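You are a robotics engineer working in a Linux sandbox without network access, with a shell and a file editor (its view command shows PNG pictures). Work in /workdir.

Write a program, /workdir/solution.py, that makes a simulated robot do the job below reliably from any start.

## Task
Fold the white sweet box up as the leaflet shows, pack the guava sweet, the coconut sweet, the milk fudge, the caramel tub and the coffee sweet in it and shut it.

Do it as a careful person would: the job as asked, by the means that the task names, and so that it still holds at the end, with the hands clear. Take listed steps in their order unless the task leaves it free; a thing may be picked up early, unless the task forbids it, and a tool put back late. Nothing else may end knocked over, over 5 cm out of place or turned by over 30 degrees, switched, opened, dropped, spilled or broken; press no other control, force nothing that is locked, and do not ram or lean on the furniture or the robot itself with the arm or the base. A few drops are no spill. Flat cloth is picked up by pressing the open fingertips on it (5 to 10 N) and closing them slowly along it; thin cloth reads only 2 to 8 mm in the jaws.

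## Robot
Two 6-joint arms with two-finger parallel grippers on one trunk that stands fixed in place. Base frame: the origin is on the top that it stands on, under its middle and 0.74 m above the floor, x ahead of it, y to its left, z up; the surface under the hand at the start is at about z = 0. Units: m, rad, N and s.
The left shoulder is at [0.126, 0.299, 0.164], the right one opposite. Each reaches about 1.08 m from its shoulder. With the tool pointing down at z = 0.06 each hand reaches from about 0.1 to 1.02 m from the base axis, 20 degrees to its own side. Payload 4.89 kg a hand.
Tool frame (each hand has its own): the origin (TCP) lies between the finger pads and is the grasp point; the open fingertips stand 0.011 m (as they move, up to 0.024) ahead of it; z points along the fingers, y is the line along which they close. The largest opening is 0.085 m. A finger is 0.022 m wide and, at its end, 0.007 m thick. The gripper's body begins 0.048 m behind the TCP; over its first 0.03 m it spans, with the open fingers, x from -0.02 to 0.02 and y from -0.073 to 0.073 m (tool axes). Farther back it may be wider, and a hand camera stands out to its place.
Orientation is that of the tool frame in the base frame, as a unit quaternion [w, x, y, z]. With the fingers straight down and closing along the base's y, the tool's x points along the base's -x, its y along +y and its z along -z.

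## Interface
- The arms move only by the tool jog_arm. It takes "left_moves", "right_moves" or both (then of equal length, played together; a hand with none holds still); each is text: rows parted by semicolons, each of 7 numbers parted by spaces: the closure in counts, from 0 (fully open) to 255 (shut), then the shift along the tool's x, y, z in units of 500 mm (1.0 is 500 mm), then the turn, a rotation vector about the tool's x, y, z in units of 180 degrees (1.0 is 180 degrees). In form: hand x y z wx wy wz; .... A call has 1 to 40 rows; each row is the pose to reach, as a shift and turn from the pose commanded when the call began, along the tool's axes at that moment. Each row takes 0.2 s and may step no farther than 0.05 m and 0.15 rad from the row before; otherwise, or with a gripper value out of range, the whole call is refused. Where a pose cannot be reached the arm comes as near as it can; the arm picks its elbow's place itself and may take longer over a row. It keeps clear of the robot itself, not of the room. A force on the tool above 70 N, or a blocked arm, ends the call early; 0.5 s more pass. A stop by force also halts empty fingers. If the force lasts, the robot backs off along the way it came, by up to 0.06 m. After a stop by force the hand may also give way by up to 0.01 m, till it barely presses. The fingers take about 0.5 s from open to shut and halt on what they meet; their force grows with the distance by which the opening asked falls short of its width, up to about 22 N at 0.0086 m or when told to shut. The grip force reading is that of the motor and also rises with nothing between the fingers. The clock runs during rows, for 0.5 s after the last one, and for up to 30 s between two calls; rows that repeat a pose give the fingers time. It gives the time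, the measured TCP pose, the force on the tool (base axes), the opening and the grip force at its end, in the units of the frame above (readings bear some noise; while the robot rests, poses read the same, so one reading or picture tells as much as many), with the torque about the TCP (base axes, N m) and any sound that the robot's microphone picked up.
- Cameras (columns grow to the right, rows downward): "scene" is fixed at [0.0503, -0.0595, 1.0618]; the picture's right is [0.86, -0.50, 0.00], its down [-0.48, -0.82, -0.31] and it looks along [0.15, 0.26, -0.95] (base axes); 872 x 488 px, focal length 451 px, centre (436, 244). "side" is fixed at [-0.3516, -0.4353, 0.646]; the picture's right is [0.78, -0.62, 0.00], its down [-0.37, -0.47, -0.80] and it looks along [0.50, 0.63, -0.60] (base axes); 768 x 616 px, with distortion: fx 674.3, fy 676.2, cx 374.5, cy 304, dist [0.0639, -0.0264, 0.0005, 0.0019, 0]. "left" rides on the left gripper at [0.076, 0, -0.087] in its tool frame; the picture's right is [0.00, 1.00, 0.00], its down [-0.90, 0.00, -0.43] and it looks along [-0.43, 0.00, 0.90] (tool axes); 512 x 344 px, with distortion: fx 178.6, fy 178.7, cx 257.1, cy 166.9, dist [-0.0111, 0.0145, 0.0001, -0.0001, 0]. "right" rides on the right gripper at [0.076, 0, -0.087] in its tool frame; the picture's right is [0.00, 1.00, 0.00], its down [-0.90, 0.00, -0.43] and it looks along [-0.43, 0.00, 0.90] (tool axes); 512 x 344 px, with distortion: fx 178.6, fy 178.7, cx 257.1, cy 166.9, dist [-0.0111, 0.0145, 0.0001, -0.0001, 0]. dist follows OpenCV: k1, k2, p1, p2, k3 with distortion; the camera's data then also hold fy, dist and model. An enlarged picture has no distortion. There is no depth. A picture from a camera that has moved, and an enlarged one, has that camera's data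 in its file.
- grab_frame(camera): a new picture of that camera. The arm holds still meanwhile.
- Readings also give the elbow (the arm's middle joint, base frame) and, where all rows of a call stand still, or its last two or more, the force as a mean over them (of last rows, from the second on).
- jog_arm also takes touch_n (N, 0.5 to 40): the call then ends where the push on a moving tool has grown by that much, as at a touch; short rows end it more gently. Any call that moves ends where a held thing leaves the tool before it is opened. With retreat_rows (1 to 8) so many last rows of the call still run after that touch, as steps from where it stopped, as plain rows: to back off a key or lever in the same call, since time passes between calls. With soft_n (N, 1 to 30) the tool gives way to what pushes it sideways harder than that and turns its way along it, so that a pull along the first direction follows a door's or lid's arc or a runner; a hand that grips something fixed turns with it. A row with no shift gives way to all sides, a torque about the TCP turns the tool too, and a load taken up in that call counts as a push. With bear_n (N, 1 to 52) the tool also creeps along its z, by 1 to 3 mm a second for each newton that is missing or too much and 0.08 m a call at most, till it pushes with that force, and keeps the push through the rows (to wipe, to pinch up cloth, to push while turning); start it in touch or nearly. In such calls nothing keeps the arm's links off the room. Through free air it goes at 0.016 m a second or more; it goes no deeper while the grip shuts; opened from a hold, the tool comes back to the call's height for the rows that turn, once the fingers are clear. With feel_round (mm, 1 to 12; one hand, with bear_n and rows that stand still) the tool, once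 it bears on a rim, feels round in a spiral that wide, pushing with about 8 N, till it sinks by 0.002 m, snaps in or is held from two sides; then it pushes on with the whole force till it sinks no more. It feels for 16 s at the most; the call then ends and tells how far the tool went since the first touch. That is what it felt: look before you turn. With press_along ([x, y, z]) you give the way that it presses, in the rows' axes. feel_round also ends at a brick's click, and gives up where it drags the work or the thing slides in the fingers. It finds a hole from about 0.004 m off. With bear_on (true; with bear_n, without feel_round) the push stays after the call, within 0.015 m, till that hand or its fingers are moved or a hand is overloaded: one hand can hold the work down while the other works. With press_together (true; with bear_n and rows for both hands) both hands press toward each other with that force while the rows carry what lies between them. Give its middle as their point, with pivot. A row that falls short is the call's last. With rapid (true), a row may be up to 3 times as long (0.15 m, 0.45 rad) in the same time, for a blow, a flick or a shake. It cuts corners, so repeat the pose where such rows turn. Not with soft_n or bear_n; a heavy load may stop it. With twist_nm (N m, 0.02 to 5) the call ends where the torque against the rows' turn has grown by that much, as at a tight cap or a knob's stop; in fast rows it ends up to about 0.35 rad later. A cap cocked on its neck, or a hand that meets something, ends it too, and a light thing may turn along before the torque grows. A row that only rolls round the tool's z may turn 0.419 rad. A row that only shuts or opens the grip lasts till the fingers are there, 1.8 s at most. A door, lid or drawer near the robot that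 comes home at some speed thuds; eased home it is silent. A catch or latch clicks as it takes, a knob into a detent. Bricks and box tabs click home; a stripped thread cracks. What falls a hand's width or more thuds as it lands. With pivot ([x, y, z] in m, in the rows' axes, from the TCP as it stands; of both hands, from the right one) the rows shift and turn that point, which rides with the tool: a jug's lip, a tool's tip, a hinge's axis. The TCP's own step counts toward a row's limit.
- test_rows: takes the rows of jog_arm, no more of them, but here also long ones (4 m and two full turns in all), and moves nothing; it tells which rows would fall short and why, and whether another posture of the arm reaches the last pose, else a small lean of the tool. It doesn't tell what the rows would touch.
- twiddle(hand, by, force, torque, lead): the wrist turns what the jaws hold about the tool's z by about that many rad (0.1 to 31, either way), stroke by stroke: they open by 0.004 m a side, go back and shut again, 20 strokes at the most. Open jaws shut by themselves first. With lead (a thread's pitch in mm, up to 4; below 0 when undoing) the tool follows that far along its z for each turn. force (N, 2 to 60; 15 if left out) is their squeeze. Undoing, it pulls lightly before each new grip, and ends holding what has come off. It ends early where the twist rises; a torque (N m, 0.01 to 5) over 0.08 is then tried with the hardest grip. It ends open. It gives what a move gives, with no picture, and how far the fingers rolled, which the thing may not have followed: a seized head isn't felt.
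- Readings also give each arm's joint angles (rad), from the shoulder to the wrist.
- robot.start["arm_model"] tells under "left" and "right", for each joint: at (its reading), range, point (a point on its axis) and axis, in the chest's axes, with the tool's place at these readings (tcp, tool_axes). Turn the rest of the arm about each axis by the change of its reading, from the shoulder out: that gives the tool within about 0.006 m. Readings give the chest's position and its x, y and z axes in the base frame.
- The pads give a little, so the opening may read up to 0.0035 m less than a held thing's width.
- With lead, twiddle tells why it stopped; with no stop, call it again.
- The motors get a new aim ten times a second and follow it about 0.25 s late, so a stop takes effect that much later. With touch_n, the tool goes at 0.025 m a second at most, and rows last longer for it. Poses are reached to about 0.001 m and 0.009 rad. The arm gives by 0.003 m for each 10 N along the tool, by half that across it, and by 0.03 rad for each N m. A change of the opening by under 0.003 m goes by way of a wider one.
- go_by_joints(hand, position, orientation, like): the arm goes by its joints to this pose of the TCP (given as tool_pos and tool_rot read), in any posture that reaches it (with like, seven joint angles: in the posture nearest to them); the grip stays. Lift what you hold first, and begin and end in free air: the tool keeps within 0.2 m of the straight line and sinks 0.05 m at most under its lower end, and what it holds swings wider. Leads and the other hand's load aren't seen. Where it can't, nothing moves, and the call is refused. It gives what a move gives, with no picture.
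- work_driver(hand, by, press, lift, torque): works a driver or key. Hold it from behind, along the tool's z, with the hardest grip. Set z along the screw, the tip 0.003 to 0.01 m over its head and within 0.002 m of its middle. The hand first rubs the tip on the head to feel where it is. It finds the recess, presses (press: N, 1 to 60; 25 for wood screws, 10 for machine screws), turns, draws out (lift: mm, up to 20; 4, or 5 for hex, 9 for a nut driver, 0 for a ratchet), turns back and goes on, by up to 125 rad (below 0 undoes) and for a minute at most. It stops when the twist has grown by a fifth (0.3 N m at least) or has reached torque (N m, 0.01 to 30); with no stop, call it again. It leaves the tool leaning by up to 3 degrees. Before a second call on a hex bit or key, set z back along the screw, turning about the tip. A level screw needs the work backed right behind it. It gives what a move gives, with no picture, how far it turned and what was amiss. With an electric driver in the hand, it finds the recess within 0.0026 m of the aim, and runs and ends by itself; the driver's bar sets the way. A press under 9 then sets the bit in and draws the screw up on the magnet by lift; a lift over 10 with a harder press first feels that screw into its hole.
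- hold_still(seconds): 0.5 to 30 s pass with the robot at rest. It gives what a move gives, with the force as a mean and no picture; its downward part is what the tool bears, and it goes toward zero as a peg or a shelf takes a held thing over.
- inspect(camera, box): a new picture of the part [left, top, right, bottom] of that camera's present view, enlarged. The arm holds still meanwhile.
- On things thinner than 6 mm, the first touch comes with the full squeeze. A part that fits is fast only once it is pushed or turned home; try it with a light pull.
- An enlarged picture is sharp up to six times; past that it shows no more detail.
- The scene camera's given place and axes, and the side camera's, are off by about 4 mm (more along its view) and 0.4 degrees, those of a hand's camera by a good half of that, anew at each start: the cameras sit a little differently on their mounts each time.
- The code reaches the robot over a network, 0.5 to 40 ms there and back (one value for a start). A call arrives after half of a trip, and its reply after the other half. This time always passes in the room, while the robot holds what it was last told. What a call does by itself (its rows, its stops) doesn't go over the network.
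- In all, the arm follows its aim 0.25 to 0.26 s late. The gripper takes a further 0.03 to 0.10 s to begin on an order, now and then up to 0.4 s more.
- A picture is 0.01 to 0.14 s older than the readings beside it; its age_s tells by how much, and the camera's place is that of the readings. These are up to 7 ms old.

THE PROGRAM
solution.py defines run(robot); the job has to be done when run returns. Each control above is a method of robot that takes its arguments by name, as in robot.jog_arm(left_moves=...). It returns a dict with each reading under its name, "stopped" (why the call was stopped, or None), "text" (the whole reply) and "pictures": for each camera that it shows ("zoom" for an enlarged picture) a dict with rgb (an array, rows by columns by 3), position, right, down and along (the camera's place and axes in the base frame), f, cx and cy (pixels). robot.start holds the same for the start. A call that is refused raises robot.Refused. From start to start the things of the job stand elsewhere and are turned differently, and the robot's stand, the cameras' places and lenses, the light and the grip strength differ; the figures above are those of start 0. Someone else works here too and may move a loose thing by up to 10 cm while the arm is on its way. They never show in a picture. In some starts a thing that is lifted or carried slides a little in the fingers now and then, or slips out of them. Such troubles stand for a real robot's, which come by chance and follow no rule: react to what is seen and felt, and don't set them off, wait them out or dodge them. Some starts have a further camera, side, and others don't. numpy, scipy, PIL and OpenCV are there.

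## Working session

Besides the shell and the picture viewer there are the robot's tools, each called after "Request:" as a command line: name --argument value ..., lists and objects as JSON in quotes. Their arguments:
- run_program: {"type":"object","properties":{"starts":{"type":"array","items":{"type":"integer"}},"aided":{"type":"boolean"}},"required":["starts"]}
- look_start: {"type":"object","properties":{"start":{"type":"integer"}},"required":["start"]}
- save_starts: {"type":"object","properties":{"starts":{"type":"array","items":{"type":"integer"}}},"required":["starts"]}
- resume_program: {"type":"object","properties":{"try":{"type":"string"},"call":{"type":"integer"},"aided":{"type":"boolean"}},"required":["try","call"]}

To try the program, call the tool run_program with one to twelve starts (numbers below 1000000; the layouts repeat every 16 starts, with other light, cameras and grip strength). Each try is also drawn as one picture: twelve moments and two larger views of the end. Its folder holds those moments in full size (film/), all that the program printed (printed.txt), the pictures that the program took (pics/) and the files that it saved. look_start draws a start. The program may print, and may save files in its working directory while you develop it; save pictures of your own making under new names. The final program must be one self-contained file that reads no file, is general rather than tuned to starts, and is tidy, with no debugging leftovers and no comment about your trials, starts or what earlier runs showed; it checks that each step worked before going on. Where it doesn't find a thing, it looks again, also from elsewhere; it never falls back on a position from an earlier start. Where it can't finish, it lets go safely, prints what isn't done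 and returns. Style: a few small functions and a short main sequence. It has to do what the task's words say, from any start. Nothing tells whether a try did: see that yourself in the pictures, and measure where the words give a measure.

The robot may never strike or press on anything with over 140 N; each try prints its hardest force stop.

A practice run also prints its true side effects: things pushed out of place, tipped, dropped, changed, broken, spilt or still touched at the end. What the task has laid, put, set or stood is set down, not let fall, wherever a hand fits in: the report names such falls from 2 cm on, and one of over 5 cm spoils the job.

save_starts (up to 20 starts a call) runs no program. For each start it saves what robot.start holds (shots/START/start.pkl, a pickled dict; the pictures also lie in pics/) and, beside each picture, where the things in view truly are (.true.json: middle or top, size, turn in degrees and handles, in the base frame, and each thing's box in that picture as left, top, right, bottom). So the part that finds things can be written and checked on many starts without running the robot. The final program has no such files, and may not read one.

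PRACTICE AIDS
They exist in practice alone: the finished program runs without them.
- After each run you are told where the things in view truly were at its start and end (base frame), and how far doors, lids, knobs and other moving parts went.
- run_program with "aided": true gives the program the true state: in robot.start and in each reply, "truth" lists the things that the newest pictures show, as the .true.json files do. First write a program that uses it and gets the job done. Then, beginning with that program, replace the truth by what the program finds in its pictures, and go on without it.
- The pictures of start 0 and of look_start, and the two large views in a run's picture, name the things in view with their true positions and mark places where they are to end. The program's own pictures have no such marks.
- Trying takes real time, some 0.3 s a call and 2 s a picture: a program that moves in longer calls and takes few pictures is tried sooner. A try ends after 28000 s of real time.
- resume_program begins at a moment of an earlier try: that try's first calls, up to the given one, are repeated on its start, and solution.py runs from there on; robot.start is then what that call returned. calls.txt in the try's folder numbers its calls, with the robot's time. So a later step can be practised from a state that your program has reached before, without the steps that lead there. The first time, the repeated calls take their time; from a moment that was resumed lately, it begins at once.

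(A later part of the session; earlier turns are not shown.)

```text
truly, at the start (base frame, m): white sweet box middle [0.047, -0.157, 0.002], turned 180.0 degrees; guava sweet middle [0.281, 0.044, 0.018], turned -88.0 degrees; white sweet box inside top [0.047, -0.158, 0.003], turned 180.0 degrees; coconut sweet middle [0.278, -0.046, 0.018], turned -92.0 degrees; milk fudge middle [0.275, -0.136, 0.018], turned -98.0 degrees; caramel tub middle [0.271, -0.226, 0.018], turned -92.0 degrees; coffee sweet middle [0.268, -0.316, 0.018], turned -89.0 degrees; sweet box leaflet middle [0.44, -0.148, 0.133], turned -89.0 degrees; sweets board middle [0.275, -0.136, 0.005], turned -92.0 degrees; red sock middle [0.294, -0.603, 0.008], its own corners (two of the hem, then the upper outer ends) [[0.153, -0.571, 0.012], [0.289, -0.669, 0.008], [0.446, -0.591, 0.011], [0.418, -0.542, 0.016]], the middle of its top edge [0.266, -0.599, 0.006], 100% lying open; red sock middle [0.294, -0.599, 0.002], its own corners (two of the hem, then the upper outer ends) [[0.152, -0.567, 0.004], [0.289, -0.666, 0.002], [0.447, -0.588, 0.003], [0.417, -0.536, 0.006]], the middle of its top edge [0.266, -0.595, 0.001], 100% lying open; white sweet box left front ear middle [0.163, -0.048, 0.002], turned to -0.0 degrees (shut 90.0, open 0.0); white sweet box left side middle [0.163, -0.158, 0.002], turned to 0.0 degrees (shut 90.0, open 0.0); white sweet box left back ear middle [0.162, -0.266, 0.002], turned to 0.0 degrees (shut 90.0, open 0.0); white sweet box front wall middle [0.047, -0.048, 0.002], turned to -0.0 degrees (shut 90.0, open 0.0); white sweet box wall top middle [0.048, -0.02, 0.002], turned to -0.0 degrees (shut 90.0, open 0.0)
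truly, at the end (base frame, m): white sweet box middle [0.082, -0.192, 0.002], turned 90.0 degrees; guava sweet middle [0.11, -0.221, 0.012], turned -88.0 degrees; white sweet box inside top [0.08, -0.192, 0.003], turned 90.0 degrees; coconut sweet middle [0.048, -0.245, 0.012], turned -92.0 degrees; milk fudge middle [0.049, -0.191, 0.012], turned -90.0 degrees; caramel tub middle [0.049, -0.138, 0.012], turned -92.0 degrees; coffee sweet middle [0.107, -0.161, 0.012], turned -90.0 degrees; white sweet box wall top middle [0.163, -0.192, 0.051], turned to 86.6 degrees (shut 90.0, open 0.0); white sweet box lid flap middle [0.154, -0.192, 0.031], turned to 87.3 degrees (shut 90.0, open 0.0); white sweet box front wall middle [0.166, -0.192, 0.026], turned to 89.4 degrees (shut 90.0, open 0.0); white sweet box inner wall middle [0.159, -0.192, 0.027], turned to 92.5 degrees (shut 90.0, open 0.0); white sweet box left front ear middle [0.162, -0.254, 0.026], turned to 89.6 degrees (shut 90.0, open 0.0); white sweet box back wall middle [-0.004, -0.192, 0.026], turned to 87.4 degrees (shut 90.0, open 0.0); white sweet box right front ear middle [0.163, -0.13, 0.026], turned to 89.6 degrees (shut 90.0, open 0.0); white sweet box lid middle [0.075, -0.192, 0.051], turned to 92.4 degrees (shut 90.0, open 0.0); white sweet box left back ear middle [0.0, -0.256, 0.026], turned to 89.4 degrees (shut 90.0, open 0.0)
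truly, parts that move: white sweet box left front ear turns from 90 (shut) to 0 (open) degrees: -0 at the start, -78.9 to 172 on the way, 89.6 at the end; white sweet box left side turns from 90 (shut) to 0 (open) degrees: 0 at the start, 0 to 161.5 on the way, 90.1 at the end; white sweet box left back ear turns from 90 (shut) to 0 (open) degrees: 0 at the start, -78.9 to 172 on the way, 89.4 at the end; white sweet box front wall turns from 90 (shut) to 0 (open) degrees: -0 at the start, -0 to 90.6 on the way, 89.4 at the end; white sweet box wall top turns from 90 (shut) to 0 (open) degrees: -0 at the start, -0 to 97.7 on the way, 86.6 at the end; white sweet box inner wall turns from 90 (shut) to 0 (open) degrees: 0 at the start, 0 to 109.2 on the way, 92.5 at the end; white sweet box left lid wing turns from 90 (shut) to 0 (open) degrees: 0 at the start, -0.2 to 172 on the way, 101.5 at the end; white sweet box back wall turns from 90 (shut) to 0 (open) degrees: -0 at the start, -0.5 to 90.6 on the way, 87.4 at the end
The box is folded, packed and shut.

start 315: the program ran to its end; ended at 625 s after 382 calls; force stops 0; side effects: none; picture: runs/075_start315/film.png
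truly, at the start (base frame, m): white sweet box middle [0.046, 0.199, 0.002], turned 163.0 degrees; guava sweet middle [0.272, 0.356, 0.018], turned -89.0 degrees; white sweet box inside top [0.045, 0.197, 0.003], turned 163.0 degrees; coconut sweet middle [0.267, 0.266, 0.018], turned -93.0 degrees; milk fudge middle [0.263, 0.176, 0.018], turned -99.0 degrees; caramel tub middle [0.258, 0.086, 0.018], turned -93.0 degrees; coffee sweet middle [0.254, -0.004, 0.018], turned -90.0 degrees; sweet box leaflet middle [0.442, 0.116, 0.133], turned -84.0 degrees; yellow face cloth middle [0.306, 0.663, 0.02], its own corners [[0.208, 0.677, 0.003], [0.285, 0.605, 0.003], [0.479, 0.682, 0.003], [0.275, 0.773, 0.005]], 34% lying open; sweets board middle [0.263, 0.176, 0.005], turned -93.0 degrees; white sweet box left side middle [0.157, 0.164, 0.002], turned to 0.0 degrees (shut 90.0, open 0.0); white sweet box left back ear middle [0.124, 0.061, 0.002], turned to 0.0 degrees (shut 90.0, open 0.0); white sweet box left front ear middle [0.189, 0.269, 0.002], turned to -0.0 degrees (shut 90.0, open 0.0)
truly, at the end (base frame, m): white sweet box middle [0.086, 0.191, 0.002], turned 91.0 degrees; guava sweet middle [0.116, 0.221, 0.012], turned -91.0 degrees; white sweet box inside top [0.085, 0.191, 0.003], turned 91.0 degrees; coconut sweet middle [0.053, 0.242, 0.012], turned -92.0 degrees; milk fudge middle [0.055, 0.19, 0.012], turned -89.0 degrees; caramel tub middle [0.056, 0.141, 0.012], turned -92.0 degrees; coffee sweet middle [0.114, 0.164, 0.012], turned -89.0 degrees; white sweet box wall top middle [0.167, 0.192, 0.051], turned to 86.9 degrees (shut 90.0, open 0.0); white sweet box lid flap middle [0.159, 0.192, 0.032], turned to 87.4 degrees (shut 90.0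, open 0.0); white sweet box front wall middle [0.171, 0.192, 0.026], turned to 89.4 degrees (shut 90.0, open 0.0); white sweet box inner wall middle [0.163, 0.192, 0.027], turned to 92.2 degrees (shut 90.0, open 0.0); white sweet box back wall middle [0.001, 0.19, 0.026], turned to 87.4 degrees (shut 90.0, open 0.0); white sweet box left front ear middle [0.168, 0.13, 0.026], turned to 89.6 degrees (shut 90.0, open 0.0); white sweet box lid middle [0.079, 0.191, 0.051], turned to 92.1 degrees (shut 90.0, open 0.0); white sweet box right back ear middle [0.004, 0.254, 0.026], turned to 89.4 degrees (shut 90.0, open 0.0); white sweet box left back ear middle [0.006, 0.126, 0.026], turned to 89.4 degrees (shut 90.0, open 0.0)
truly, parts that move: white sweet box left side turns from 90 (shut) to 0 (open) degrees: 0 at the start, 0 to 161.4 on the way, 90.1 at the end; white sweet box left back ear turns from 90 (shut) to 0 (open) degrees: 0 at the start, -78.9 to 172 on the way, 89.4 at the end; white sweet box left front ear turns from 90 (shut) to 0 (open) degrees: -0 at the start, -78.9 to 172 on the way, 89.6 at the end; white sweet box left lid wing turns from 90 (shut) to 0 (open) degrees: 0 at the start, 0 to 172 on the way, 101.7 at the end; white sweet box front wall turns from 90 (shut) to 0 (open) degrees: -0 at the start, -0 to 90.6 on the way, 89.4 at the end; white sweet box wall top turns from 90 (shut) to 0 (open) degrees: -0 at the start, -0 to 97.6 on the way, 86.9 at the end; white sweet box back wall turns from 90 (shut) to 0 (open) degrees: -0 at the start, -0.1 to 90.6 on the way, 87.4 at the end; white sweet box inner wall turns from 90 (shut) to 0 (open) degrees: -0 at the start, -0 to 108.5 on the way, 92.2 at the end
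The box is folded, packed and shut.

start 317: the program ran to its end; ended at 647 s after 391 calls; force stops 0; side effects: none; picture: runs/075_start317/film.png
truly, at the start (base frame, m): white sweet box middle [0.032, 0.201, 0.002], turned 156.0 degrees; guava sweet middle [0.243, 0.108, 0.018], turned 90.0 degrees; white sweet box inside top [0.031, 0.199, 0.003], turned 156.0 degrees; coconut sweet middle [0.249, 0.198, 0.018], turned 86.0 degrees; milk fudge middle [0.255, 0.288, 0.018], turned 80.0 degrees; caramel tub middle [0.261, 0.378, 0.018], turned 86.0 degrees; coffee sweet middle [0.267, 0.468, 0.018], turned 89.0 degrees; sweet box leaflet middle [0.444, 0.213, 0.133], turned -87.0 degrees; yellow face cloth middle [0.306, 0.663, 0.02], its own corners [[0.208, 0.677, 0.003], [0.285, 0.605, 0.003], [0.479, 0.682, 0.003], [0.275, 0.773, 0.005]], 34% lying open
truly, at the end (base frame, m): white sweet box middle [0.088, 0.197, 0.002], turned 90.0 degrees; guava sweet middle [0.12, 0.227, 0.012], turned 88.0 degrees; white sweet box inside top [0.087, 0.197, 0.003], turned 90.0 degrees; coconut sweet middle [0.057, 0.249, 0.012], turned 86.0 degrees; milk fudge middle [0.057, 0.199, 0.012], turned 91.0 degrees; caramel tub middle [0.055, 0.146, 0.012], turned 88.0 degrees; coffee sweet middle [0.115, 0.168, 0.012], turned 90.0 degrees; white sweet box wall top middle [0.169, 0.198, 0.051], turned to 87.8 degrees (shut 90.0, open 0.0); white sweet box lid flap middle [0.161, 0.198, 0.03], turned to 87.1 degrees (shut 90.0, open 0.0); white sweet box front wall middle [0.173, 0.198, 0.026], turned to 89.4 degrees (shut 90.0, open 0.0); white sweet box inner wall middle [0.166, 0.198, 0.027], turned to 91.4 degrees (shut 90.0, open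 0.0); white sweet box back wall middle [0.003, 0.197, 0.026], turned to 87.5 degrees (shut 90.0, open 0.0); white sweet box right front ear middle [0.169, 0.26, 0.026], turned to 89.6 degrees (shut 90.0, open 0.0); white sweet box left front ear middle [0.17, 0.136, 0.026], turned to 89.6 degrees (shut 90.0, open 0.0); white sweet box lid middle [0.081, 0.197, 0.05], turned to 92.5 degrees (shut 90.0, open 0.0); white sweet box left back ear middle [0.008, 0.133, 0.026], turned to 89.4 degrees (shut 90.0, open 0.0)
truly, parts that move: white sweet box left lid wing turns from 90 (shut) to 0 (open) degrees: 0 at the start, 0 to 172 on the way, 101.7 at the end; white sweet box left back ear turns from 90 (shut) to 0 (open) degrees: 0 at the start, -78.9 to 172 on the way, 89.4 at the end; white sweet box left front ear turns from 90 (shut) to 0 (open) degrees: -0 at the start, -78.9 to 172 on the way, 89.6 at the end; white sweet box left side turns from 90 (shut) to 0 (open) degrees: 0 at the start, 0 to 161.3 on the way, 90.1 at the end; white sweet box front wall turns from 90 (shut) to 0 (open) degrees: -0 at the start, -0.1 to 90.6 on the way, 89.4 at the end; white sweet box wall top turns from 90 (shut) to 0 (open) degrees: -0 at the start, -0 to 97.5 on the way, 87.8 at the end; white sweet box inner wall turns from 90 (shut) to 0 (open) degrees: -0 at the start, -0 to 109.7 on the way, 91.4 at the end; white sweet box back wall turns from 90 (shut) to 0 (open) degrees: -0 at the start, -0.2 to 90.6 on the way, 87.5 at the end
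The box is folded, packed and shut.

start 318: the program ran to its end; ended at 721 s after 452 calls; force stops 0; side effects: none; picture: runs/075_start318/film.png
truly, at the start (base frame, m): white sweet box middle [0.026, -0.148, 0.002], turned -179.0 degrees; guava sweet middle [0.244, 0.043, 0.018], turned -81.0 degrees; white sweet box inside top [0.026, -0.15, 0.003], turned -179.0 degrees; coconut sweet middle [0.252, -0.046, 0.018], turned -85.0 degrees; milk fudge middle [0.26, -0.136, 0.018], turned -91.0 degrees; caramel tub middle [0.268, -0.225, 0.018], turned -85.0 degrees; coffee sweet middle [0.276, -0.315, 0.018], turned -82.0 degrees; sweet box leaflet middle [0.44, -0.107, 0.133], turned -88.0 degrees; red sock middle [0.294, -0.603, 0.008], its own corners (two of the hem, then the upper outer ends) [[0.153, -0.571, 0.012], [0.289, -0.669, 0.008], [0.446, -0.591, 0.011], [0.418, -0.542, 0.016]], the middle of its top edge [0.266, -0.599, 0.006], 100% lying open; red sock middle [0.294, -0.599, 0.002], its own corners (two of the hem, then the upper outer ends) [[0.152, -0.567, 0.004], [0.289, -0.666, 0.002], [0.447, -0.588, 0.003], [0.417, -0.536, 0.006]], the middle of its top edge [0.266, -0.595, 0.001], 100% lying open; sweets board middle [0.26, -0.136, 0.005], turned -85.0 degrees; white sweet box left front ear middle [0.14, -0.036, 0.002], turned to -0.0 degrees (shut 90.0, open 0.0); white sweet box left lid wing middle [0.135, -0.362, 0.002], turned to 0.0 degrees (shut 90.0, open 0.0); white sweet box left side middle [0.142, -0.146, 0.002], turned to 0.0 degrees (shut 90.0, open 0.0)
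truly, at the end (base frame, m): white sweet box middle [0.083, -0.195, 0.002], turned 90.0 degrees; guava sweet middle [0.111, -0.226, 0.012], turned -88.0 degrees; white sweet box inside top [0.081, -0.195, 0.003], turned 90.0 degrees; coconut sweet middle [0.048, -0.245, 0.012], turned -85.0 degrees; milk fudge middle [0.05, -0.195, 0.012], turned -90.0 degrees; caramel tub middle [0.05, -0.142, 0.012], turned -85.0 degrees; coffee sweet middle [0.109, -0.167, 0.012], turned -90.0 degrees; white sweet box wall top middle [0.164, -0.195, 0.051], turned to 89.8 degrees (shut 90.0, open 0.0); white sweet box lid flap middle [0.156, -0.195, 0.031], turned to 87.4 degrees (shut 90.0, open 0.0); white sweet box front wall middle [0.167, -0.195, 0.026], turned to 89.4 degrees (shut 90.0, open 0.0); white sweet box inner wall middle [0.16, -0.195, 0.026], turned to 89.4 degrees (shut 90.0, open 0.0); white sweet box back wall middle [-0.002, -0.194, 0.026], turned to 87.4 degrees (shut 90.0, open 0.0); white sweet box left front ear middle [0.163, -0.258, 0.026], turned to 89.6 degrees (shut 90.0, open 0.0); white sweet box right front ear middle [0.164, -0.133, 0.026], turned to 89.6 degrees (shut 90.0, open 0.0); white sweet box lid middle [0.076, -0.195, 0.051], turned to 92.2 degrees (shut 90.0, open 0.0); white sweet box left back ear middle [0.002, -0.258, 0.026], turned to 89.4 degrees (shut 90.0, open 0.0)
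truly, parts that move: white sweet box left front ear turns from 90 (shut) to 0 (open) degrees: -0 at the start, -78.8 to 172 on the way, 89.6 at the end; white sweet box left lid wing turns from 90 (shut) to 0 (open) degrees: 0 at the start, 0 to 172 on the way, 101.7 at the end; white sweet box left side turns from 90 (shut) to 0 (open) degrees: 0 at the start, 0 to 161.6 on the way, 90.1 at the end; white sweet box inner wall turns from 90 (shut) to 0 (open) degrees: 0 at the start, 0 to 108.7 on the way, 89.4 at the end; white sweet box wall top turns from 90 (shut) to 0 (open) degrees: -0 at the start, -0 to 97.6 on the way, 89.8 at the end; white sweet box left back ear turns from 90 (shut) to 0 (open) degrees: 0 at the start, -78.9 to 172 on the way, 89.4 at the end; white sweet box back wall turns from 90 (shut) to 0 (open) degrees: -0 at the start, -0.1 to 90.5 on the way, 87.4 at the end; white sweet box lid turns from 90 (shut) to 0 (open) degrees: 0 at the start, -1.8 to 92.2 on the way, 92.2 at the end
Trying again: the milk fudge has slipped out.
The box is folded, packed and shut.

start 319: the program ran to its end; ended at 641 s after 395 calls; force stops 0; side effects: none; picture: runs/075_start319/film.png
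truly, at the start (base frame, m): white sweet box middle [0.071, 0.223, 0.002], turned -160.0 degrees; guava sweet middle [0.321, 0.348, 0.018], turned -86.0 degrees; white sweet box inside top [0.071, 0.222, 0.003], turned -160.0 degrees; coconut sweet middle [0.321, 0.258, 0.018], turned -90.0 degrees; milk fudge middle [0.322, 0.168, 0.018], turned -96.0 degrees; caramel tub middle [0.322, 0.078, 0.018], turned -90.0 degrees; coffee sweet middle [0.322, -0.012, 0.018], turned -87.0 degrees; yellow face cloth middle [0.356, 0.663, 0.02], its own corners [[0.258, 0.677, 0.003], [0.335, 0.605, 0.003], [0.529, 0.682, 0.003], [0.325, 0.773, 0.005]], 34% lying open; sweet box leaflet middle [0.517, 0.21, 0.133], turned -85.0 degrees; sweets board middle [0.322, 0.168, 0.005], turned -90.0 degrees; white sweet box left lid wing middle [0.244, 0.057, 0.002], turned to 0.0 degrees (shut 90.0, open 0.0); white sweet box left back ear middle [0.217, 0.161, 0.002], turned to 0.0 degrees (shut 90.0, open 0.0); white sweet box lid flap middle [0.177, -0.069, 0.002], turned to 0.0 degrees (shut 90.0, open 0.0); white sweet box lid middle [0.143, 0.024, 0.002], turned to 0.0 degrees (shut 90.0, open 0.0); white sweet box back wall middle [0.108, 0.121, 0.002], turned to -0.0 degrees (shut 90.0, open 0.0); white sweet box left side middle [0.18, 0.263, 0.002], turned to 0.0 degrees (shut 90.0, open 0.0)
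truly, at the end (base frame, m): white sweet box middle [0.085, 0.195, 0.002], turned 90.0 degrees; guava sweet middle [0.117, 0.225, 0.012], turned -92.0 degrees; white sweet box inside top [0.084, 0.195, 0.003], turned 90.0 degrees; coconut sweet middle [0.054, 0.246, 0.012], turned -90.0 degrees; milk fudge middle [0.053, 0.196, 0.012], turned -90.0 degrees; caramel tub middle [0.051, 0.142, 0.012], turned -89.0 degrees; coffee sweet middle [0.11, 0.165, 0.012], turned -90.0 degrees; white sweet box wall top middle [0.167, 0.195, 0.051], turned to 87.5 degrees (shut 90.0, open 0.0); white sweet box lid flap middle [0.158, 0.195, 0.03], turned to 87.0 degrees (shut 90.0, open 0.0); white sweet box front wall middle [0.17, 0.195, 0.026], turned to 89.4 degrees (shut 90.0, open 0.0); white sweet box inner wall middle [0.163, 0.195, 0.027], turned to 91.7 degrees (shut 90.0, open 0.0); white sweet box back wall middle [0.0, 0.196, 0.026], turned to 87.5 degrees (shut 90.0, open 0.0); white sweet box right front ear middle [0.167, 0.257, 0.026], turned to 89.6 degrees (shut 90.0, open 0.0); white sweet box left front ear middle [0.166, 0.133, 0.026], turned to 89.6 degrees (shut 90.0, open 0.0); white sweet box lid middle [0.078, 0.196, 0.05], turned to 92.7 degrees (shut 90.0, open 0.0); white sweet box right back ear middle [0.005, 0.26, 0.026], turned to 89.4 degrees (shut 90.0, open 0.0)
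truly, parts that move: white sweet box left lid wing turns from 90 (shut) to 0 (open) degrees: 0 at the start, 0 to 172 on the way, 101 at the end; white sweet box left back ear turns from 90 (shut) to 0 (open) degrees: 0 at the start, -78.9 to 172 on the way, 89.4 at the end; white sweet box lid flap turns from 90 (shut) to 0 (open) degrees: 0 at the start, -39.7 to 107.4 on the way, 87 at the end; white sweet box lid turns from 90 (shut) to 0 (open) degrees: 0 at the start, -1.6 to 92.7 on the way, 92.7 at the end; white sweet box back wall turns from 90 (shut) to 0 (open) degrees: -0 at the start, -0.2 to 90.5 on the way, 87.5 at the end; white sweet box left side turns from 90 (shut) to 0 (open) degrees: 0 at the start, 0 to 161.3 on the way, 90.3 at the end; white sweet box right lid wing turns from 90 (shut) to 0 (open) degrees: 0 at the start, -0.1 to 172 on the way, 101.7 at the end; white sweet box front wall turns from 90 (shut) to 0 (open) degrees: -0 at the start, -0 to 90.6 on the way, 89.4 at the end
The box is folded, packed and shut.

start 322: the program ran to its end; ended at 703 s after 414 calls; force stops 0; side effects: none; picture: runs/075_start322/film.png
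truly, at the start (base frame, m): white sweet box middle [0.011, 0.196, 0.002], turned 162.0 degrees; guava sweet middle [0.248, 0.346, 0.018], turned -84.0 degrees; white sweet box inside top [0.011, 0.194, 0.003], turned 162.0 degrees; coconut sweet middle [0.251, 0.256, 0.018], turned -88.0 degrees; milk fudge middle [0.254, 0.166, 0.018], turned -94.0 degrees; caramel tub middle [0.257, 0.076, 0.018], turned -88.0 degrees; coffee sweet middle [0.259, -0.014, 0.018], turned -85.0 degrees; sweet box leaflet middle [0.437, 0.12, 0.133], turned -93.0 degrees; yellow face cloth middle [0.306, 0.663, 0.02], its own corners [[0.208, 0.677, 0.003], [0.285, 0.605, 0.003], [0.479, 0.682, 0.003], [0.275, 0.773, 0.005]], 34% lying open; sweets board middle [0.254, 0.166, 0.005], turned -88.0 degrees
truly, at the end (base frame, m): white sweet box middle [0.13, 0.194, 0.002], turned 90.0 degrees; guava sweet middle [0.158, 0.223, 0.012], turned -91.0 degrees; white sweet box inside top [0.128, 0.194, 0.003], turned 90.0 degrees; coconut sweet middle [0.097, 0.245, 0.012], turned -88.0 degrees; milk fudge middle [0.097, 0.192, 0.012], turned -90.0 degrees; caramel tub middle [0.098, 0.143, 0.012], turned -87.0 degrees; coffee sweet middle [0.155, 0.162, 0.012], turned -89.0 degrees; white sweet box lid middle [-0.027, 0.193, 0.105], turned to 18.0 degrees (shut 90.0, open 0.0); white sweet box lid flap middle [-0.055, 0.193, 0.193], turned to 54.2 degrees (shut 90.0, open 0.0); white sweet box wall top middle [0.211, 0.195, 0.051], turned to 87.7 degrees (shut 90.0, open 0.0); white sweet box inner wall middle [0.207, 0.195, 0.027], turned to 91.5 degrees (shut 90.0, open 0.0); white sweet box front wall middle [0.214, 0.195, 0.026], turned to 89.4 degrees (shut 90.0, open 0.0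); white sweet box right front ear middle [0.21, 0.257, 0.027], turned to 89.6 degrees (shut 90.0, open 0.0); white sweet box right lid wing middle [-0.014, 0.289, 0.116], turned to 61.9 degrees (shut 90.0, open 0.0); white sweet box left front ear middle [0.211, 0.133, 0.026], turned to 89.6 degrees (shut 90.0, open 0.0); white sweet box left lid wing middle [-0.014, 0.095, 0.115], turned to 53.1 degrees (shut 90.0, open 0.0)
truly, parts that move: white sweet box left lid wing turns from 90 (shut) to 0 (open) degrees: 0 at the start, 0 to 131.8 on the way, 53.1 at the end; white sweet box left back ear turns from 90 (shut) to 0 (open) degrees: 0 at the start, -78.9 to 172 on the way, 91.7 at the end; white sweet box left front ear turns from 90 (shut) to 0 (open) degrees: -0 at the start, -78.9 to 172 on the way, 89.6 at the end; white sweet box left side turns from 90 (shut) to 0 (open) degrees: 0 at the start, 0 to 161.4 on the way, 90 at the end; white sweet box front wall turns from 90 (shut) to 0 (open) degrees: -0 at the start, -0 to 90.6 on the way, 89.4 at the end; white sweet box wall top turns from 90 (shut) to 0 (open) degrees: -0 at the start, -0 to 97.7 on the way, 87.7 at the end; white sweet box inner wall turns from 90 (shut) to 0 (open) degrees: -0 at the start, -0 to 109 on the way, 91.5 at the end; white sweet box back wall turns from 90 (shut) to 0 (open) degrees: -0 at the start, -0.5 to 91 on the way, 43.9 at the end
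Trying again: the lid does not come down.
The box is folded, packed and shut.
```

```bash
cd /workdir && cp solution.py old/final_b.py && cat src/c_fold.py
```

```text
# ---------------------------------------------------------------- holding and carrying

PARK = {LEFT: TABLE.tool(-190, 200, 120, -90, -10), RIGHT: TABLE.tool(215, 130, 130, 90, 5)}
JAWS_ACROSS_WALL = {LEFT: -90, RIGHT: 90}


def park(arms, hand):
    arms.rise(hand)
    arms.go(hand, PARK[hand])


def pin(arms, hand, box, x, y, posture, depth=6.5):
    """Hold the base down with the shut fingers; posture is (yaw, lean_x, lean_y) on the table."""
    spot = box.moved(x, y, -box.yaw)
    touch = spot.tool(0, 0, 3, *posture)
    inward = touch[1][:, 2] / -touch[1][2, 2] * [0.75, 0.75, 1] / 1000
    arms.go(hand, *[spot.tool(0, 0, z, *posture) for z in (85, 10, 7, 5, 3)],
            *[shifted(touch, inward * mm) for mm in (2, 4, 3 + depth)], STAY)
    say(arms, 'pin', hand)  # dev
    require(arms.force(hand)[2] > 4 and arms.tips(hand)[2] < 0.02, "the base is not held down")


def pinch(arms, hand, what, *way, least=1.5, most=5.5):
    """Go along way, shut the jaws at its end and check that card is between them."""
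    arms.go(hand, *way[:-1], shut(way[-1]), STAY, STAY)
    say(arms, 'pinch ' + what, hand)  # dev
    require(least < arms.gap(hand) < most, f"the {what} is not between the fingers")


def frames_through(box, *goals):
    frames = []
    for goal in goals:
        count = 1 + int(abs(goal.yaw - box.yaw) / 6)
        frames += [Frame(*place) for place in np.linspace(box.place, goal.place, count + 1)[1:]]
        box = goal
    return frames


def carry_by_wall(arms, hand, box, goals, y, lean_y, leans):
    """Slide and turn the box by a side wall, gripped at y; leans are the wall's at first and at last."""
    side, frames = SIDE[hand], frames_through(box, *goals)

    def at(frame, lean, height, gap, out=0):
        position, axes, grip = frame.tool(0, 0, height, JAWS_ACROSS_WALL[hand], 0, lean_y, gap)
        tilt = frame.axes @ about("y", side * lean) @ frame.axes.T
        return frame.point(side * (91.5 + out), y, 1.5) + tilt @ (position - frame.origin), tilt @ axes, grip

    pinch(arms, hand, "side wall", at(box, leans[0], 85, 40), STAY, *[at(box, leans[0], 22, gap) for gap in (40, 20, 8, 3)])
    arms.go(hand, *[shut(at(frame, lean, 22, 3)) for frame, lean in zip(frames, np.linspace(*leans, len(frames) + 1)[1:])],
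            STAY, step=0.015)
    say(arms, 'carried', hand)  # dev
    end, out = (goals[-1], leans[1]), 10 - leans[1] / 2
    arms.go(hand, at(*end, 22, 12), at(*end, 22, 44, out), STAY, at(*end, 85, 44, out))


def carry_by_front(arms, hand, box, goals):
    def at(frame, height, gap):
        return frame.tool(40, 81, height, 180, 20, 0, gap)

    pinch(arms, hand, "front wall", at(box, 80, 40), STAY, *[at(box, 18, gap) for gap in (40, 16, 9)], least=7, most=12)
    arms.go(hand, *[shut(at(frame, 18, 9)) for frame in frames_through(box, *goals)], STAY, step=0.01)
    say(arms, 'carried', hand)  # dev
    arms.go(hand, at(goals[-1], 18, 36), STAY, at(goals[-1], 80, 36))


# ---------------------------------------------------------------- walls and ears

def feel_edge(arms, hand, hinge, length, at, push):
    """Set the fingertip down beyond a flat panel and push on its edge.

    hinge has x pointing out along the panel, and at(r, z) is the finger's pose against it.
    Gives how much farther out than thought the edge lies and the r and z of the push, or None.
    """
    z = -0.3
    arms.go(hand, at(length + 7, 70), STAY, *[at(length + 7, height) for height in (8, 5, 3, 1, z)], STAY, STAY, STAY)
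    while arms.force(hand)[2] < 1.6 and z > -2.5:
        z -= 0.6
        arms.go(hand, at(length + 7, z), STAY, STAY, STAY)
    r = length - 1.5
    while r > length - 14:
        arms.go(hand, at(r, z), STAY, STAY, step=0.003)
        force = arms.force(hand) @ hinge.axes[:, 0]
        if force > push:
            free = at(length, z)
            log('   edge', round(float(hinge.local(arms.pose(hand)[0])[0] - hinge.local(free[0])[0]), 1), 'r', round(r - length, 1), 'f', round(force, 1), 'z', round(z, 1))  # dev
            return hinge.local(arms.pose(hand)[0])[0] - hinge.local(free[0])[0], r, z
        r -= (1.5 * push - force) / 3.5
    say(arms, 'no edge', hand)  # dev
    return None


def fold_wall(arms, hand, box, y, lean_y, lean):
    """Lever a side wall up by its edge, then crease it well past upright so that it stays."""
    side, length = SIDE[hand], 49

    def at(r, z, lean=-3):
        return hinge.tool(r + 4.6, 0, z, 90, lean, lean_y * side)

    for attempt in range(5):
        hinge = box.moved(side * 91.5, y + (0, 4, -4)[attempt % 3], 90 - 90 * side)
        edge = feel_edge(arms, hand, hinge, length, at, 8)
        if edge:
            hinge, z = hinge.moved(edge[0], 0), edge[2]
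            arms.go(hand, *[at(length * cos(a) - 3, 0.97 * length * sin(a) + z) for a in (0, 2, 5, 9, 14, 20, 27, 33)], STAY)
            say(arms, 'first', hand)  # dev
            arms.go(hand, at(length + 4, 0.4 * length), at(length + 4, 1.5), at(length - 1, 1.5), step=0.015)
            arms.go(hand, *[at(length * cos(a) - 3, length * (sin(a) - 0.2) + 1.5) for a in (12, 16, 22, 30, 40, 50, 60)], STAY)
            say(arms, 'second', hand)  # dev
            if np.linalg.norm(arms.force(hand)) > 5:
                break
        arms.rise(hand, 30)
    else:
        raise Failed("a side wall does not come up")
    arms.go(hand, *[at(r, z, lean) for r, z in ((-15, 33), (-35, 24), (-41, 14), (-43, 9), (-43, 6))], STAY, step=0.012)
    say(arms, 'over', hand)  # dev
    require(arms.force(hand)[2] > 8, "a side wall is not creased")
    arms.wait(6)
    arms.go(hand, *[at(r, z, lean) for r, z in ((-35, 24), (-12, 34), (12, 36), (12, 75))], step=0.02)
    say(arms, 'set', hand)  # dev


def fold_ear(arms, hand, box, end, lean_y, lean_out):
    """Sweep an ear round against the inside of its wall, pinch the crease, and set the wall upright."""
    side = SIDE[hand]

    def at(inward, beyond, gap, lean=0, z=11):
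        """The inner finger's place from the ear's hinge."""
        return box.tool(side * (91.5 - inward + gap / 2), end * (81 + beyond), z,
                        JAWS_ACROSS_WALL[hand], side * lean_out * lean, lean_y, gap)

    # the ear would jam on the flat panels beside it if its wall leant inward
    arms.go(hand, at(20, -27, 40, z=75), STAY, at(20, -27, 40, z=30), at(4, -27, 32, z=30), at(-6, -27, 30, z=30), STAY,
            at(6, -27, 32, z=30), at(6, -27, 32, z=75))
    say(arms, 'leant', hand)  # dev
    arms.go(hand, at(-58, 22, 8, 1, 75), STAY, at(-58, 22, 8, 1), STAY)
    say(arms, 'beside', hand)  # dev
    arms.go(hand, at(-32, 22, 8, 1), at(-20, 32, 14, 1), at(-5, 41, 22, 1), at(14, 42, 38, 1), at(34, 26, 60, 1),
            at(33, 8, 60, 0.6), at(31, -10, 58, 0.2), at(26, -27, 52), STAY, step=0.01)
    say(arms, 'swept', hand)  # dev
    arms.go(hand, at(15, -27, 28), at(8, -27, 14), at(4, -27, 5), STAY, STAY, STAY)
    say(arms, 'pinched', hand)  # dev
    require(6.3 < arms.gap(hand) < 12, "an ear is not folded in")
    arms.go(hand, *[at(gap - 4, -27, gap) for gap in (24, 38, 52, 62, 70)], STAY, STAY, step=0.015)
    say(arms, 'opened', hand)  # dev
    arms.go(hand, at(60, -30, 70), at(60, -30, 70, z=45), at(52, -22, 70, z=75), step=0.015)
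    say(arms, 'ear', hand)  # dev


def raise_front(arms, hand, box):
    """Lift the front panels by their outer edge till the wall stands."""
    length = 104

    def at(r, z, roll=0):
        return hinge.tool(r + 5.4, 0, z, 85, -2, roll)

    def lift(r, z):
        arms.go(hand, at(r, z + 1, 10), at(r, z + 2, 20), at(r - 0.5, z + 3, 30), STAY, STAY)
        say(arms, 'rolled', hand)  # dev
        for angles in ((8, 12, 16), (20, 25, 30), (36, 42, 48), (54, 60, 66)):
            bends = [(a, a + min(a, 22)) for a in angles]
            arms.go(hand, *[at(r - length + 51 * cos(a) + 53 * cos(b) + 1.5 * sin(b), z + 51 * sin(a) + 53 * sin(b) - 11, 30)
                            for a, b in bends], STAY, STAY, STAY, step=0.008)
            say(arms, f'up{angles[-1]}', hand)  # dev
            if angles[-1] <= 30 and np.linalg.norm(arms.force(hand)) < 2.5:
                return False
        return True

    for attempt in range(5):
        hinge = box.moved((12, 7, 15)[attempt % 3], 84, 90)
        edge = feel_edge(arms, hand, hinge, length, at, 6 + attempt / 2)
        if edge and lift(*edge[1:]):
            return
        arms.rise(hand, 30)
    raise Failed("the front wall does not come up")


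def over_front(hinge, r, z, gap=0, lean=0):
    """The jaws across the front wall, with the inner finger's face at r from its hinge."""
    axes = hinge.axes @ about("y", lean) @ about("z", 90) @ DOWN
    return jaws(hinge.point(r + gap / 2 * cos(lean), 0, z - gap / 2 * sin(lean)), axes[:, 2], axes[:, 1], gap)


def roll_over(arms, hand, hinge):
    """Fold the rim and the inner wall down over the ears."""
    arms.go(hand, *[over_front(hinge, *place) for place in ((10, 86), (-11, 84, 0, 8), (-27, 77, 0, 12))], STAY, step=0.01)
    say(arms, 'up', hand)  # dev
    arms.go(hand, *[over_front(hinge, -27, 77, gap, 12 - gap / 10) for gap in range(6, 49, 6)], STAY)
    for place in ((-33, 68.7, 48, 7), (-36.5, 56, 48, 6), (-35.6, 43.4, 42, 4), (-30.5, 32, 35, 2),
                  (-27, 22, 31), (-27, 13, 31), (-24, 6, 27)):
        arms.go(hand, over_front(hinge, *place), STAY, step=0.006)
        say(arms, f'at{place[1]}', hand)  # dev
        require(arms.force(hand)[2] < 22, "the inner wall does not go down")
    squeeze(arms, hand, hinge)


def squeeze(arms, hand, hinge):
    for middle, z in ((-7, 6), (-4, 6), (-2, 7), (0, 8), (0, 11), (1, 14)):     # the arm helps the inner finger
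        arms.go(hand, shut(over_front(hinge, middle - 5, z, 10)), STAY, STAY, STAY)
        say(arms, 'squeeze', hand)  # dev
        if arms.gap(hand) < 12:
            break
    require(arms.gap(hand) < 12, "the inner wall does not close on the ears")
    arms.go(hand, over_front(hinge, -8, z, 10), over_front(hinge, -18, z, 30), STAY, STAY, over_front(hinge, -18, 75, 30))
    say(arms, 'open', hand)  # dev


def lock_tabs(arms, hand, hinge, clicks):
    """Press on the rim; if the tabs stick, draw the inner wall down between the sliding fingers."""
    for _ in range(3):
        arms.go(hand, *[hinge.tool(-5, 12, z, 90) for z in (75, 75, 75, 57)])
        for z in (52, 49, 46, 43):
            arms.go(hand, hinge.tool(-5, 12, z, 90), STAY, STAY)
            say(arms, f'rim{z}', hand)  # dev
        arms.rise(hand, 35)
        if arms.heard.count("click") >= clicks + 2:
            return
        places = ((75, 30), (75, 30), (20, 30), (20, 0), (20, 0), (20, 0), (17, 0), (15, 6), (13, 6), (12, 9), (12, 30), (12, 30), (75, 30))
        arms.go(hand, *[over_front(hinge, -3.5 - gap / 2, z, gap) for z, gap in places])
    raise Failed("the tabs do not click home")


def fold_front(arms, hand, box):
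    hinge, clicks = box.moved(12, 84, 90), arms.heard.count("click")
    raise_front(arms, hand, box)
    roll_over(arms, hand, hinge)
    lock_tabs(arms, hand, hinge, clicks)


# ---------------------------------------------------------------- the lid

def lid_frame(box, back, bend):
    """The lid's hinge and axes, with the back wall raised by back and the lid bent on by bend."""
    return box.point(0, -84 - 49 * cos(back), 1.5 + 49 * sin(back)), box.axes @ about("x", -back - bend)


def on_flap(box, back, bend, fold, r, gap, x=0):
    hinge, lid = lid_frame(box, back, bend)
    flap = lid @ about("x", -fold)
    return jaws(hinge + (lid @ [x, -158, 0] - flap[:, 1] * r) / 1000, flap[:, 1], flap[:, 2], gap)


def raise_lid(arms, hand, box):
    """Crease the back wall by swinging the lid up by its flap; it springs back to about half-way."""
    pinch(arms, hand, "lid flap", on_flap(box, 0, 0, 0, 70, 60), STAY, on_flap(box, 0, 0, 0, 18, 60), on_flap(box, 0, 0, 0, 18, 3))
    arms.go(hand, *[shut(on_flap(box, a, min(a / 2, 14), min(0, 51 - a), 18, 3)) for a in range(10, 91, 10)], STAY, step=0.03)
    say(arms, 'lid up', hand)  # dev
    arms.wait(3)
    arms.go(hand, *[shut(on_flap(box, a, a / 5 - 4, min(0, 51 - a), 18, 3)) for a in (80, 70, 60, 50, 45)], STAY, step=0.03)
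    arms.go(hand, on_flap(box, 45, 5, 0, 18, 85), STAY, on_flap(box, 45, 5, 0, 70, 85))
    say(arms, 'free', hand)  # dev


def facing_lid(box):
    """The left hand behind the open lid, its camera on top."""
    hinge, lid = lid_frame(box, 40, 5)
    return jaws(hinge + lid @ [-10, -235, 25] / 1000, lid[:, 1], lid[:, 0], 60)


def fold_wing(arms, hand, box, side):
    """Turn a wing up between the fingers, as far as they fit under it."""
    hinge, lid = lid_frame(box, 45, 5)

    def at(fold, gap=3, off=0):
        wing = lid @ about("y", -side * fold)
        along = wing @ about("z", side * 10)[:, 1]
        tips = hinge + (lid @ [side * 88, -116, 0] + wing[:, 0] * side * 36 - along * off) / 1000
        return jaws(tips, along, -side * wing[:, 2], gap)

    pinch(arms, hand, "lid wing", at(0, 85, 95), STAY, at(0, 85), at(0))
    arms.go(hand, *[shut(at(a)) for a in range(8, 137, 8)], STAY, turn=0.14)
    say(arms, 'rolled', hand)  # dev
    arms.go(hand, *[shut(at(a)) for a in range(128, 87, -8)], STAY, turn=0.14)
    arms.go(hand, at(84, 30), at(76, 30), STAY, at(76, 30, 95))
    say(arms, 'free', hand)  # dev


def crease_wing(arms, hand, box, side):
    """Take the lid's edge between the fingers, sweep the standing wing over and pinch it flat."""
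    hinge, lid = lid_frame(box, 43, 5)
    along = lid @ about("z", side * 24)[:, 1]

    def at(inward, above, gap, off=0):
        """The upper finger's place from the wing's hinge; the free lid hangs about 20 mm lower."""
        tips = hinge + lid @ [side * (88 - inward), -118 - off, above - gap / 2] / 1000
        return jaws(tips, along, -side * lid[:, 2], gap)

    arms.go(hand, at(-20, 20, 33, 80))
    for low in (4, -5, 11):
        arms.go(hand, at(-34, low, 33, 20), at(-34, low, 33), STAY)
        say(arms, 'beside', hand)  # dev
        arms.go(hand, at(-6, low, 33), at(4, 32, 31), at(12, 29, 27), at(17, 25, 23), at(21, 20, 18), STAY, STAY, step=0.006)
        say(arms, 'swept', hand)  # dev
        arms.go(hand, at(21, 10, 10), shut(at(21, 4, 6)), STAY, STAY, STAY)
        say(arms, 'pinched', hand)  # dev
        creased = arms.gap(hand) > 4.6      # two layers of card
        if creased:
            arms.wait(6)
        arms.go(hand, at(20, 20, 22), at(6, 22, 30), at(-10, 12, 40), at(-30, 6, 40), STAY, step=0.015)
        if creased:
            arms.go(hand, at(-26, 16, 40, 80), facing_lid(box))
            say(arms, 'creased', hand)  # dev
            return
    raise Failed("a lid wing is not creased")


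def fold_flap(arms, hand, box):
    """Crease the flap only part of the way: its spring is what keeps the lid shut."""
    def at(back, fold, r=22, gap=3):
        return on_flap(box, back, 3, fold, r, gap, x=40)

    pinch(arms, hand, "lid flap", at(42, 0, 75, 85), at(42, -32, 70, 85), STAY, at(42, -32, 22, 85), at(42, -32))
    arms.go(hand, *[shut(at(np.interp(a, (40, 100), (42, 28)), a)) for a in np.linspace(-24, 100, 18)], STAY, turn=0.14)
    say(arms, 'bent', hand)  # dev
    arms.wait(3)
    arms.go(hand, *[shut(at(np.interp(a, (65, 100), (38, 28)), a)) for a in np.linspace(100, 65, 6)],
            at(38, 60, 22, 40), STAY, at(38, 60, 75, 40))
    say(arms, 'free', hand)  # dev


def behind_lid(box, back, bend, along, rise, off=0):
    """The shut fingers, raised by rise, with their tips on the lid's outer face."""
    hinge, lid = lid_frame(box, back, bend)
    axes = box.axes @ about("x", -rise)
    depth = 1.5 + off + 4.2 * abs(cos(back + bend - rise))
    return jaws(hinge + lid @ [0, -along, -depth] / 1000, axes[:, 1], axes[:, 2])


def on_lid(box, slope, beyond, tilt, gap=0, off=0):
    """One finger on top of the nearly shut lid, beyond mm short of its front edge."""
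    hinge, lid = lid_frame(box, 88, 92 - slope)
    axes = lid @ about("x", tilt)
    tips = hinge + (lid @ [0, beyond - 158, -1.5] + axes[:, 2] * gap / 2 - axes[:, 1] * off) / 1000
    return jaws(tips, axes[:, 1], axes[:, 2], gap)


def astride_flap(box, slope, fold, tilt, off=0):
    """One finger on the lid and the other on the flap's face, 24 mm below its crease."""
    beyond = -24 * cos(tilt + fold) / cos(tilt)
    return on_lid(box, slope, beyond, tilt, beyond * sin(tilt) + 24 * sin(tilt + fold) + 3, off)


# (back wall's angle, lid's bend, finger's distance from the lid's hinge), in stretches between checks
FIRST_SWING = (((35, 0, 250), (-2, 0, 230), (-3, 0, 140), (20, 0, 120), (45, 0, 100)),
               ((60, 5, 100), (75, 10, 100), (88, 15, 100), (90, 25, 100), (90, 37, 91)), ((90, 47, 84),),
               ((90, 54, 79), (90, 60, 74), (90, 66, 70)))
LATER_SWING = (((35, 0, 250), (30, 10, 70), (45, 30, 22)), ((55, 48, 18), (70, 53, 18)), ((80, 57, 18), (90, 62, 18)))


def lower_lid(arms, box, swing):
    """The left hand pushes the lid over while the right one keeps the box from sliding."""
    def fence(off, z):
        return box.tool(0, 94.4 + off, z, 90, 0, 38)

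    arms.go(RIGHT, fence(30, 100), STAY, fence(10, 18), fence(0, 18), STAY)
    say(arms, 'fence', 'right')  # dev
    for stretch, step in zip(swing, (0.04, 0.015, 0.015, 0.015)):
        arms.go(LEFT, *[behind_lid(box, back, bend, along, max(0, back + bend - 5) / 5) for back, bend, along in stretch], STAY, step=step)
        say(arms, f's{stretch[-1]}', 'left')  # dev
        require(np.linalg.norm(arms.force(LEFT)) < 12, "the lid does not come down")
    arms.go(RIGHT, fence(20, 40), fence(45, 100), box.tool(0, 130, 125, 0, 0, 10, 60))


def tuck_flap(arms, box):
    """The right hand bends the flap in behind the front wall and presses the lid home."""
    hand, axes = RIGHT, box.axes @ about("x", -25)

    def fence(y, z):
        return jaws(box.point(0, y, z), axes[:, 1], axes[:, 2])

    arms.go(hand, *[astride_flap(box, 24, 58, 68, off) for off in (25, 8, 2)], STAY)
    say(arms, 'on lid', hand)  # dev
    arms.go(LEFT, behind_lid(box, 90, 66, 50, 30, 12), fence(-105, 75), fence(-100, 36), fence(-92, 36), fence(-88, 36), STAY)
    for place in ((23, 60, 67), (22, 70, 60), (21, 82, 51), (20, 95, 43)):
        arms.go(hand, astride_flap(box, *place), STAY, STAY)
        say(arms, f'v{place}', hand)  # dev
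    for fold in (111, 119, 127):
        for slope in (19, 16, 13, 11.5):
            arms.go(hand, astride_flap(box, slope, fold, 36), STAY, STAY)
            say(arms, f'v{slope, fold}', hand)  # dev
        if arms.force(hand)[2] < 5:
            break
    require(arms.force(hand)[2] < 5, "the flap lands on the front wall")
    arms.go(hand, on_lid(box, 11, 23, 50, 36), on_lid(box, 10, 24, 70, 36), on_lid(box, 9, 25, 88, 30), on_lid(box, 9, 25, 88), STAY)
    for slope in (5, 2, 0):
        arms.go(hand, on_lid(box, slope, 25, 90 - slope), STAY)
        say(arms, f'press{slope}', hand)  # dev
        require(arms.force(hand)[2] < 12, "the lid does not go home")
    arms.wait(5)
    arms.go(LEFT, fence(-120, 40), fence(-200, 100))
    arms.go(hand, on_lid(box, 0, 25, 90, 0, 20), STAY, on_lid(box, 0, 25, 90, 0, 90))
    say(arms, 'off', hand)  # dev
```

View /workdir/runs/075_start305/film.png

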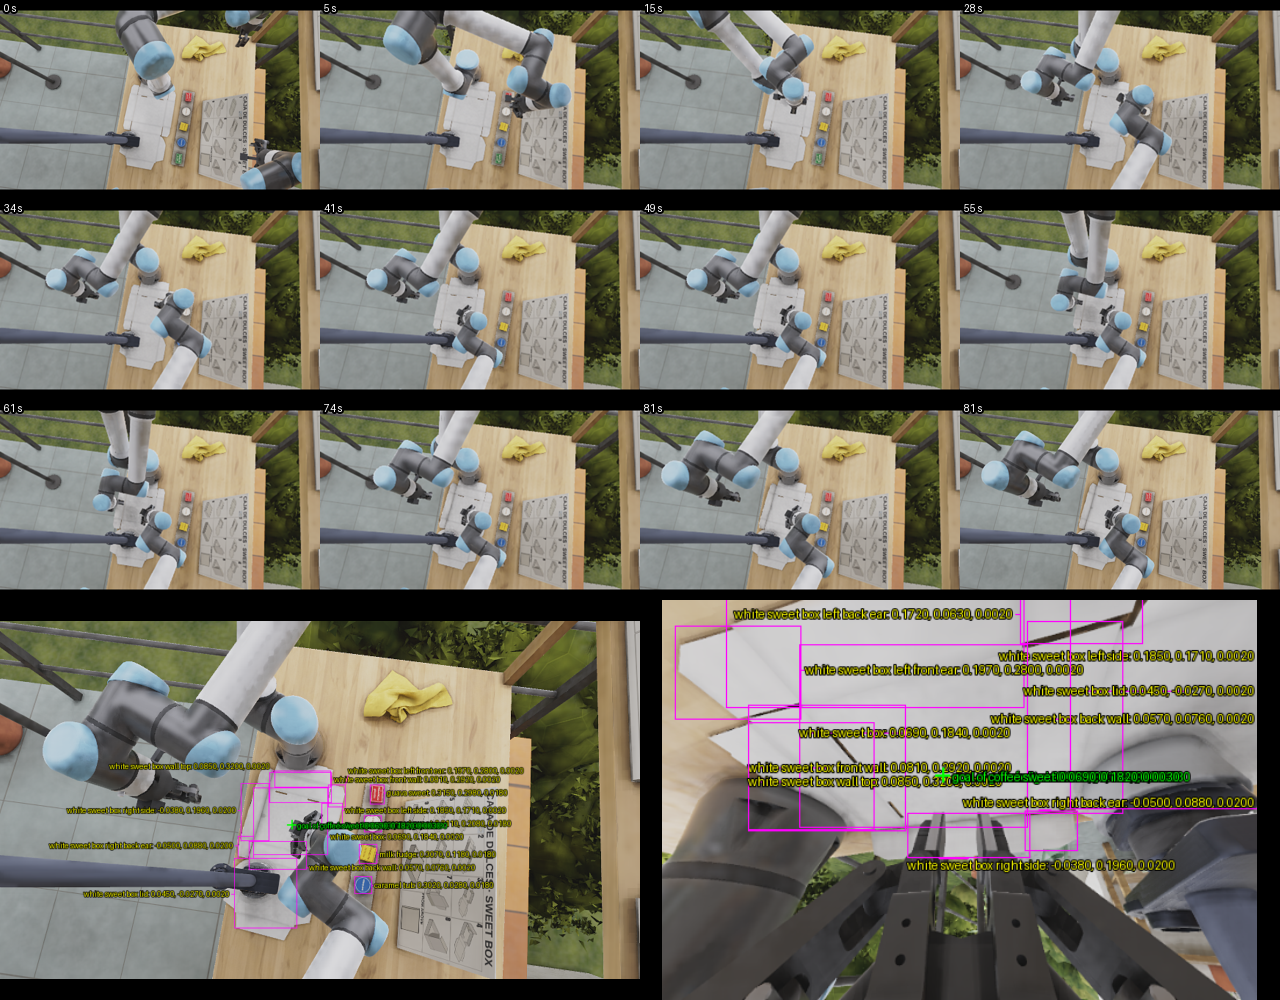

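```bash
cd /workdir && cut -c1-170 runs/075_start305/calls.txt | tail -24; ls runs/075_start305/pics | grep png | tr '\n' ' '
```

```text
25 44.5 s grab_frame
26 49.1 s jog_arm
27 50.4 s jog_arm
28 50.4 s grab_frame
29 53.9 s jog_arm
30 55.2 s jog_arm
31 56.5 s jog_arm
32 57.8 s jog_arm
33 59.2 s jog_arm
34 60.7 s jog_arm
35 61.8 s jog_arm
36 64.1 s jog_arm
37 65.6 s jog_arm
38 67.7 s jog_arm
39 69.1 s jog_arm
40 71.2 s jog_arm
41 72.5 s jog_arm
42 72.5 s grab_frame
43 74.4 s jog_arm
44 74.4 s grab_frame
45 76.0 s jog_arm
46 76.0 s grab_frame
47 78.8 s jog_arm
48 80.9 s jog_arm
000_left.png 000_right.png 000_scene.png 000_side.png 005_left.png 007_right.png 010_left.png 012_left.png 014_left.png 017_right.png 020_right.png 022_right.png 031_right.png 035_left.png 052_left.png 055_left.png 057_left.png 
```

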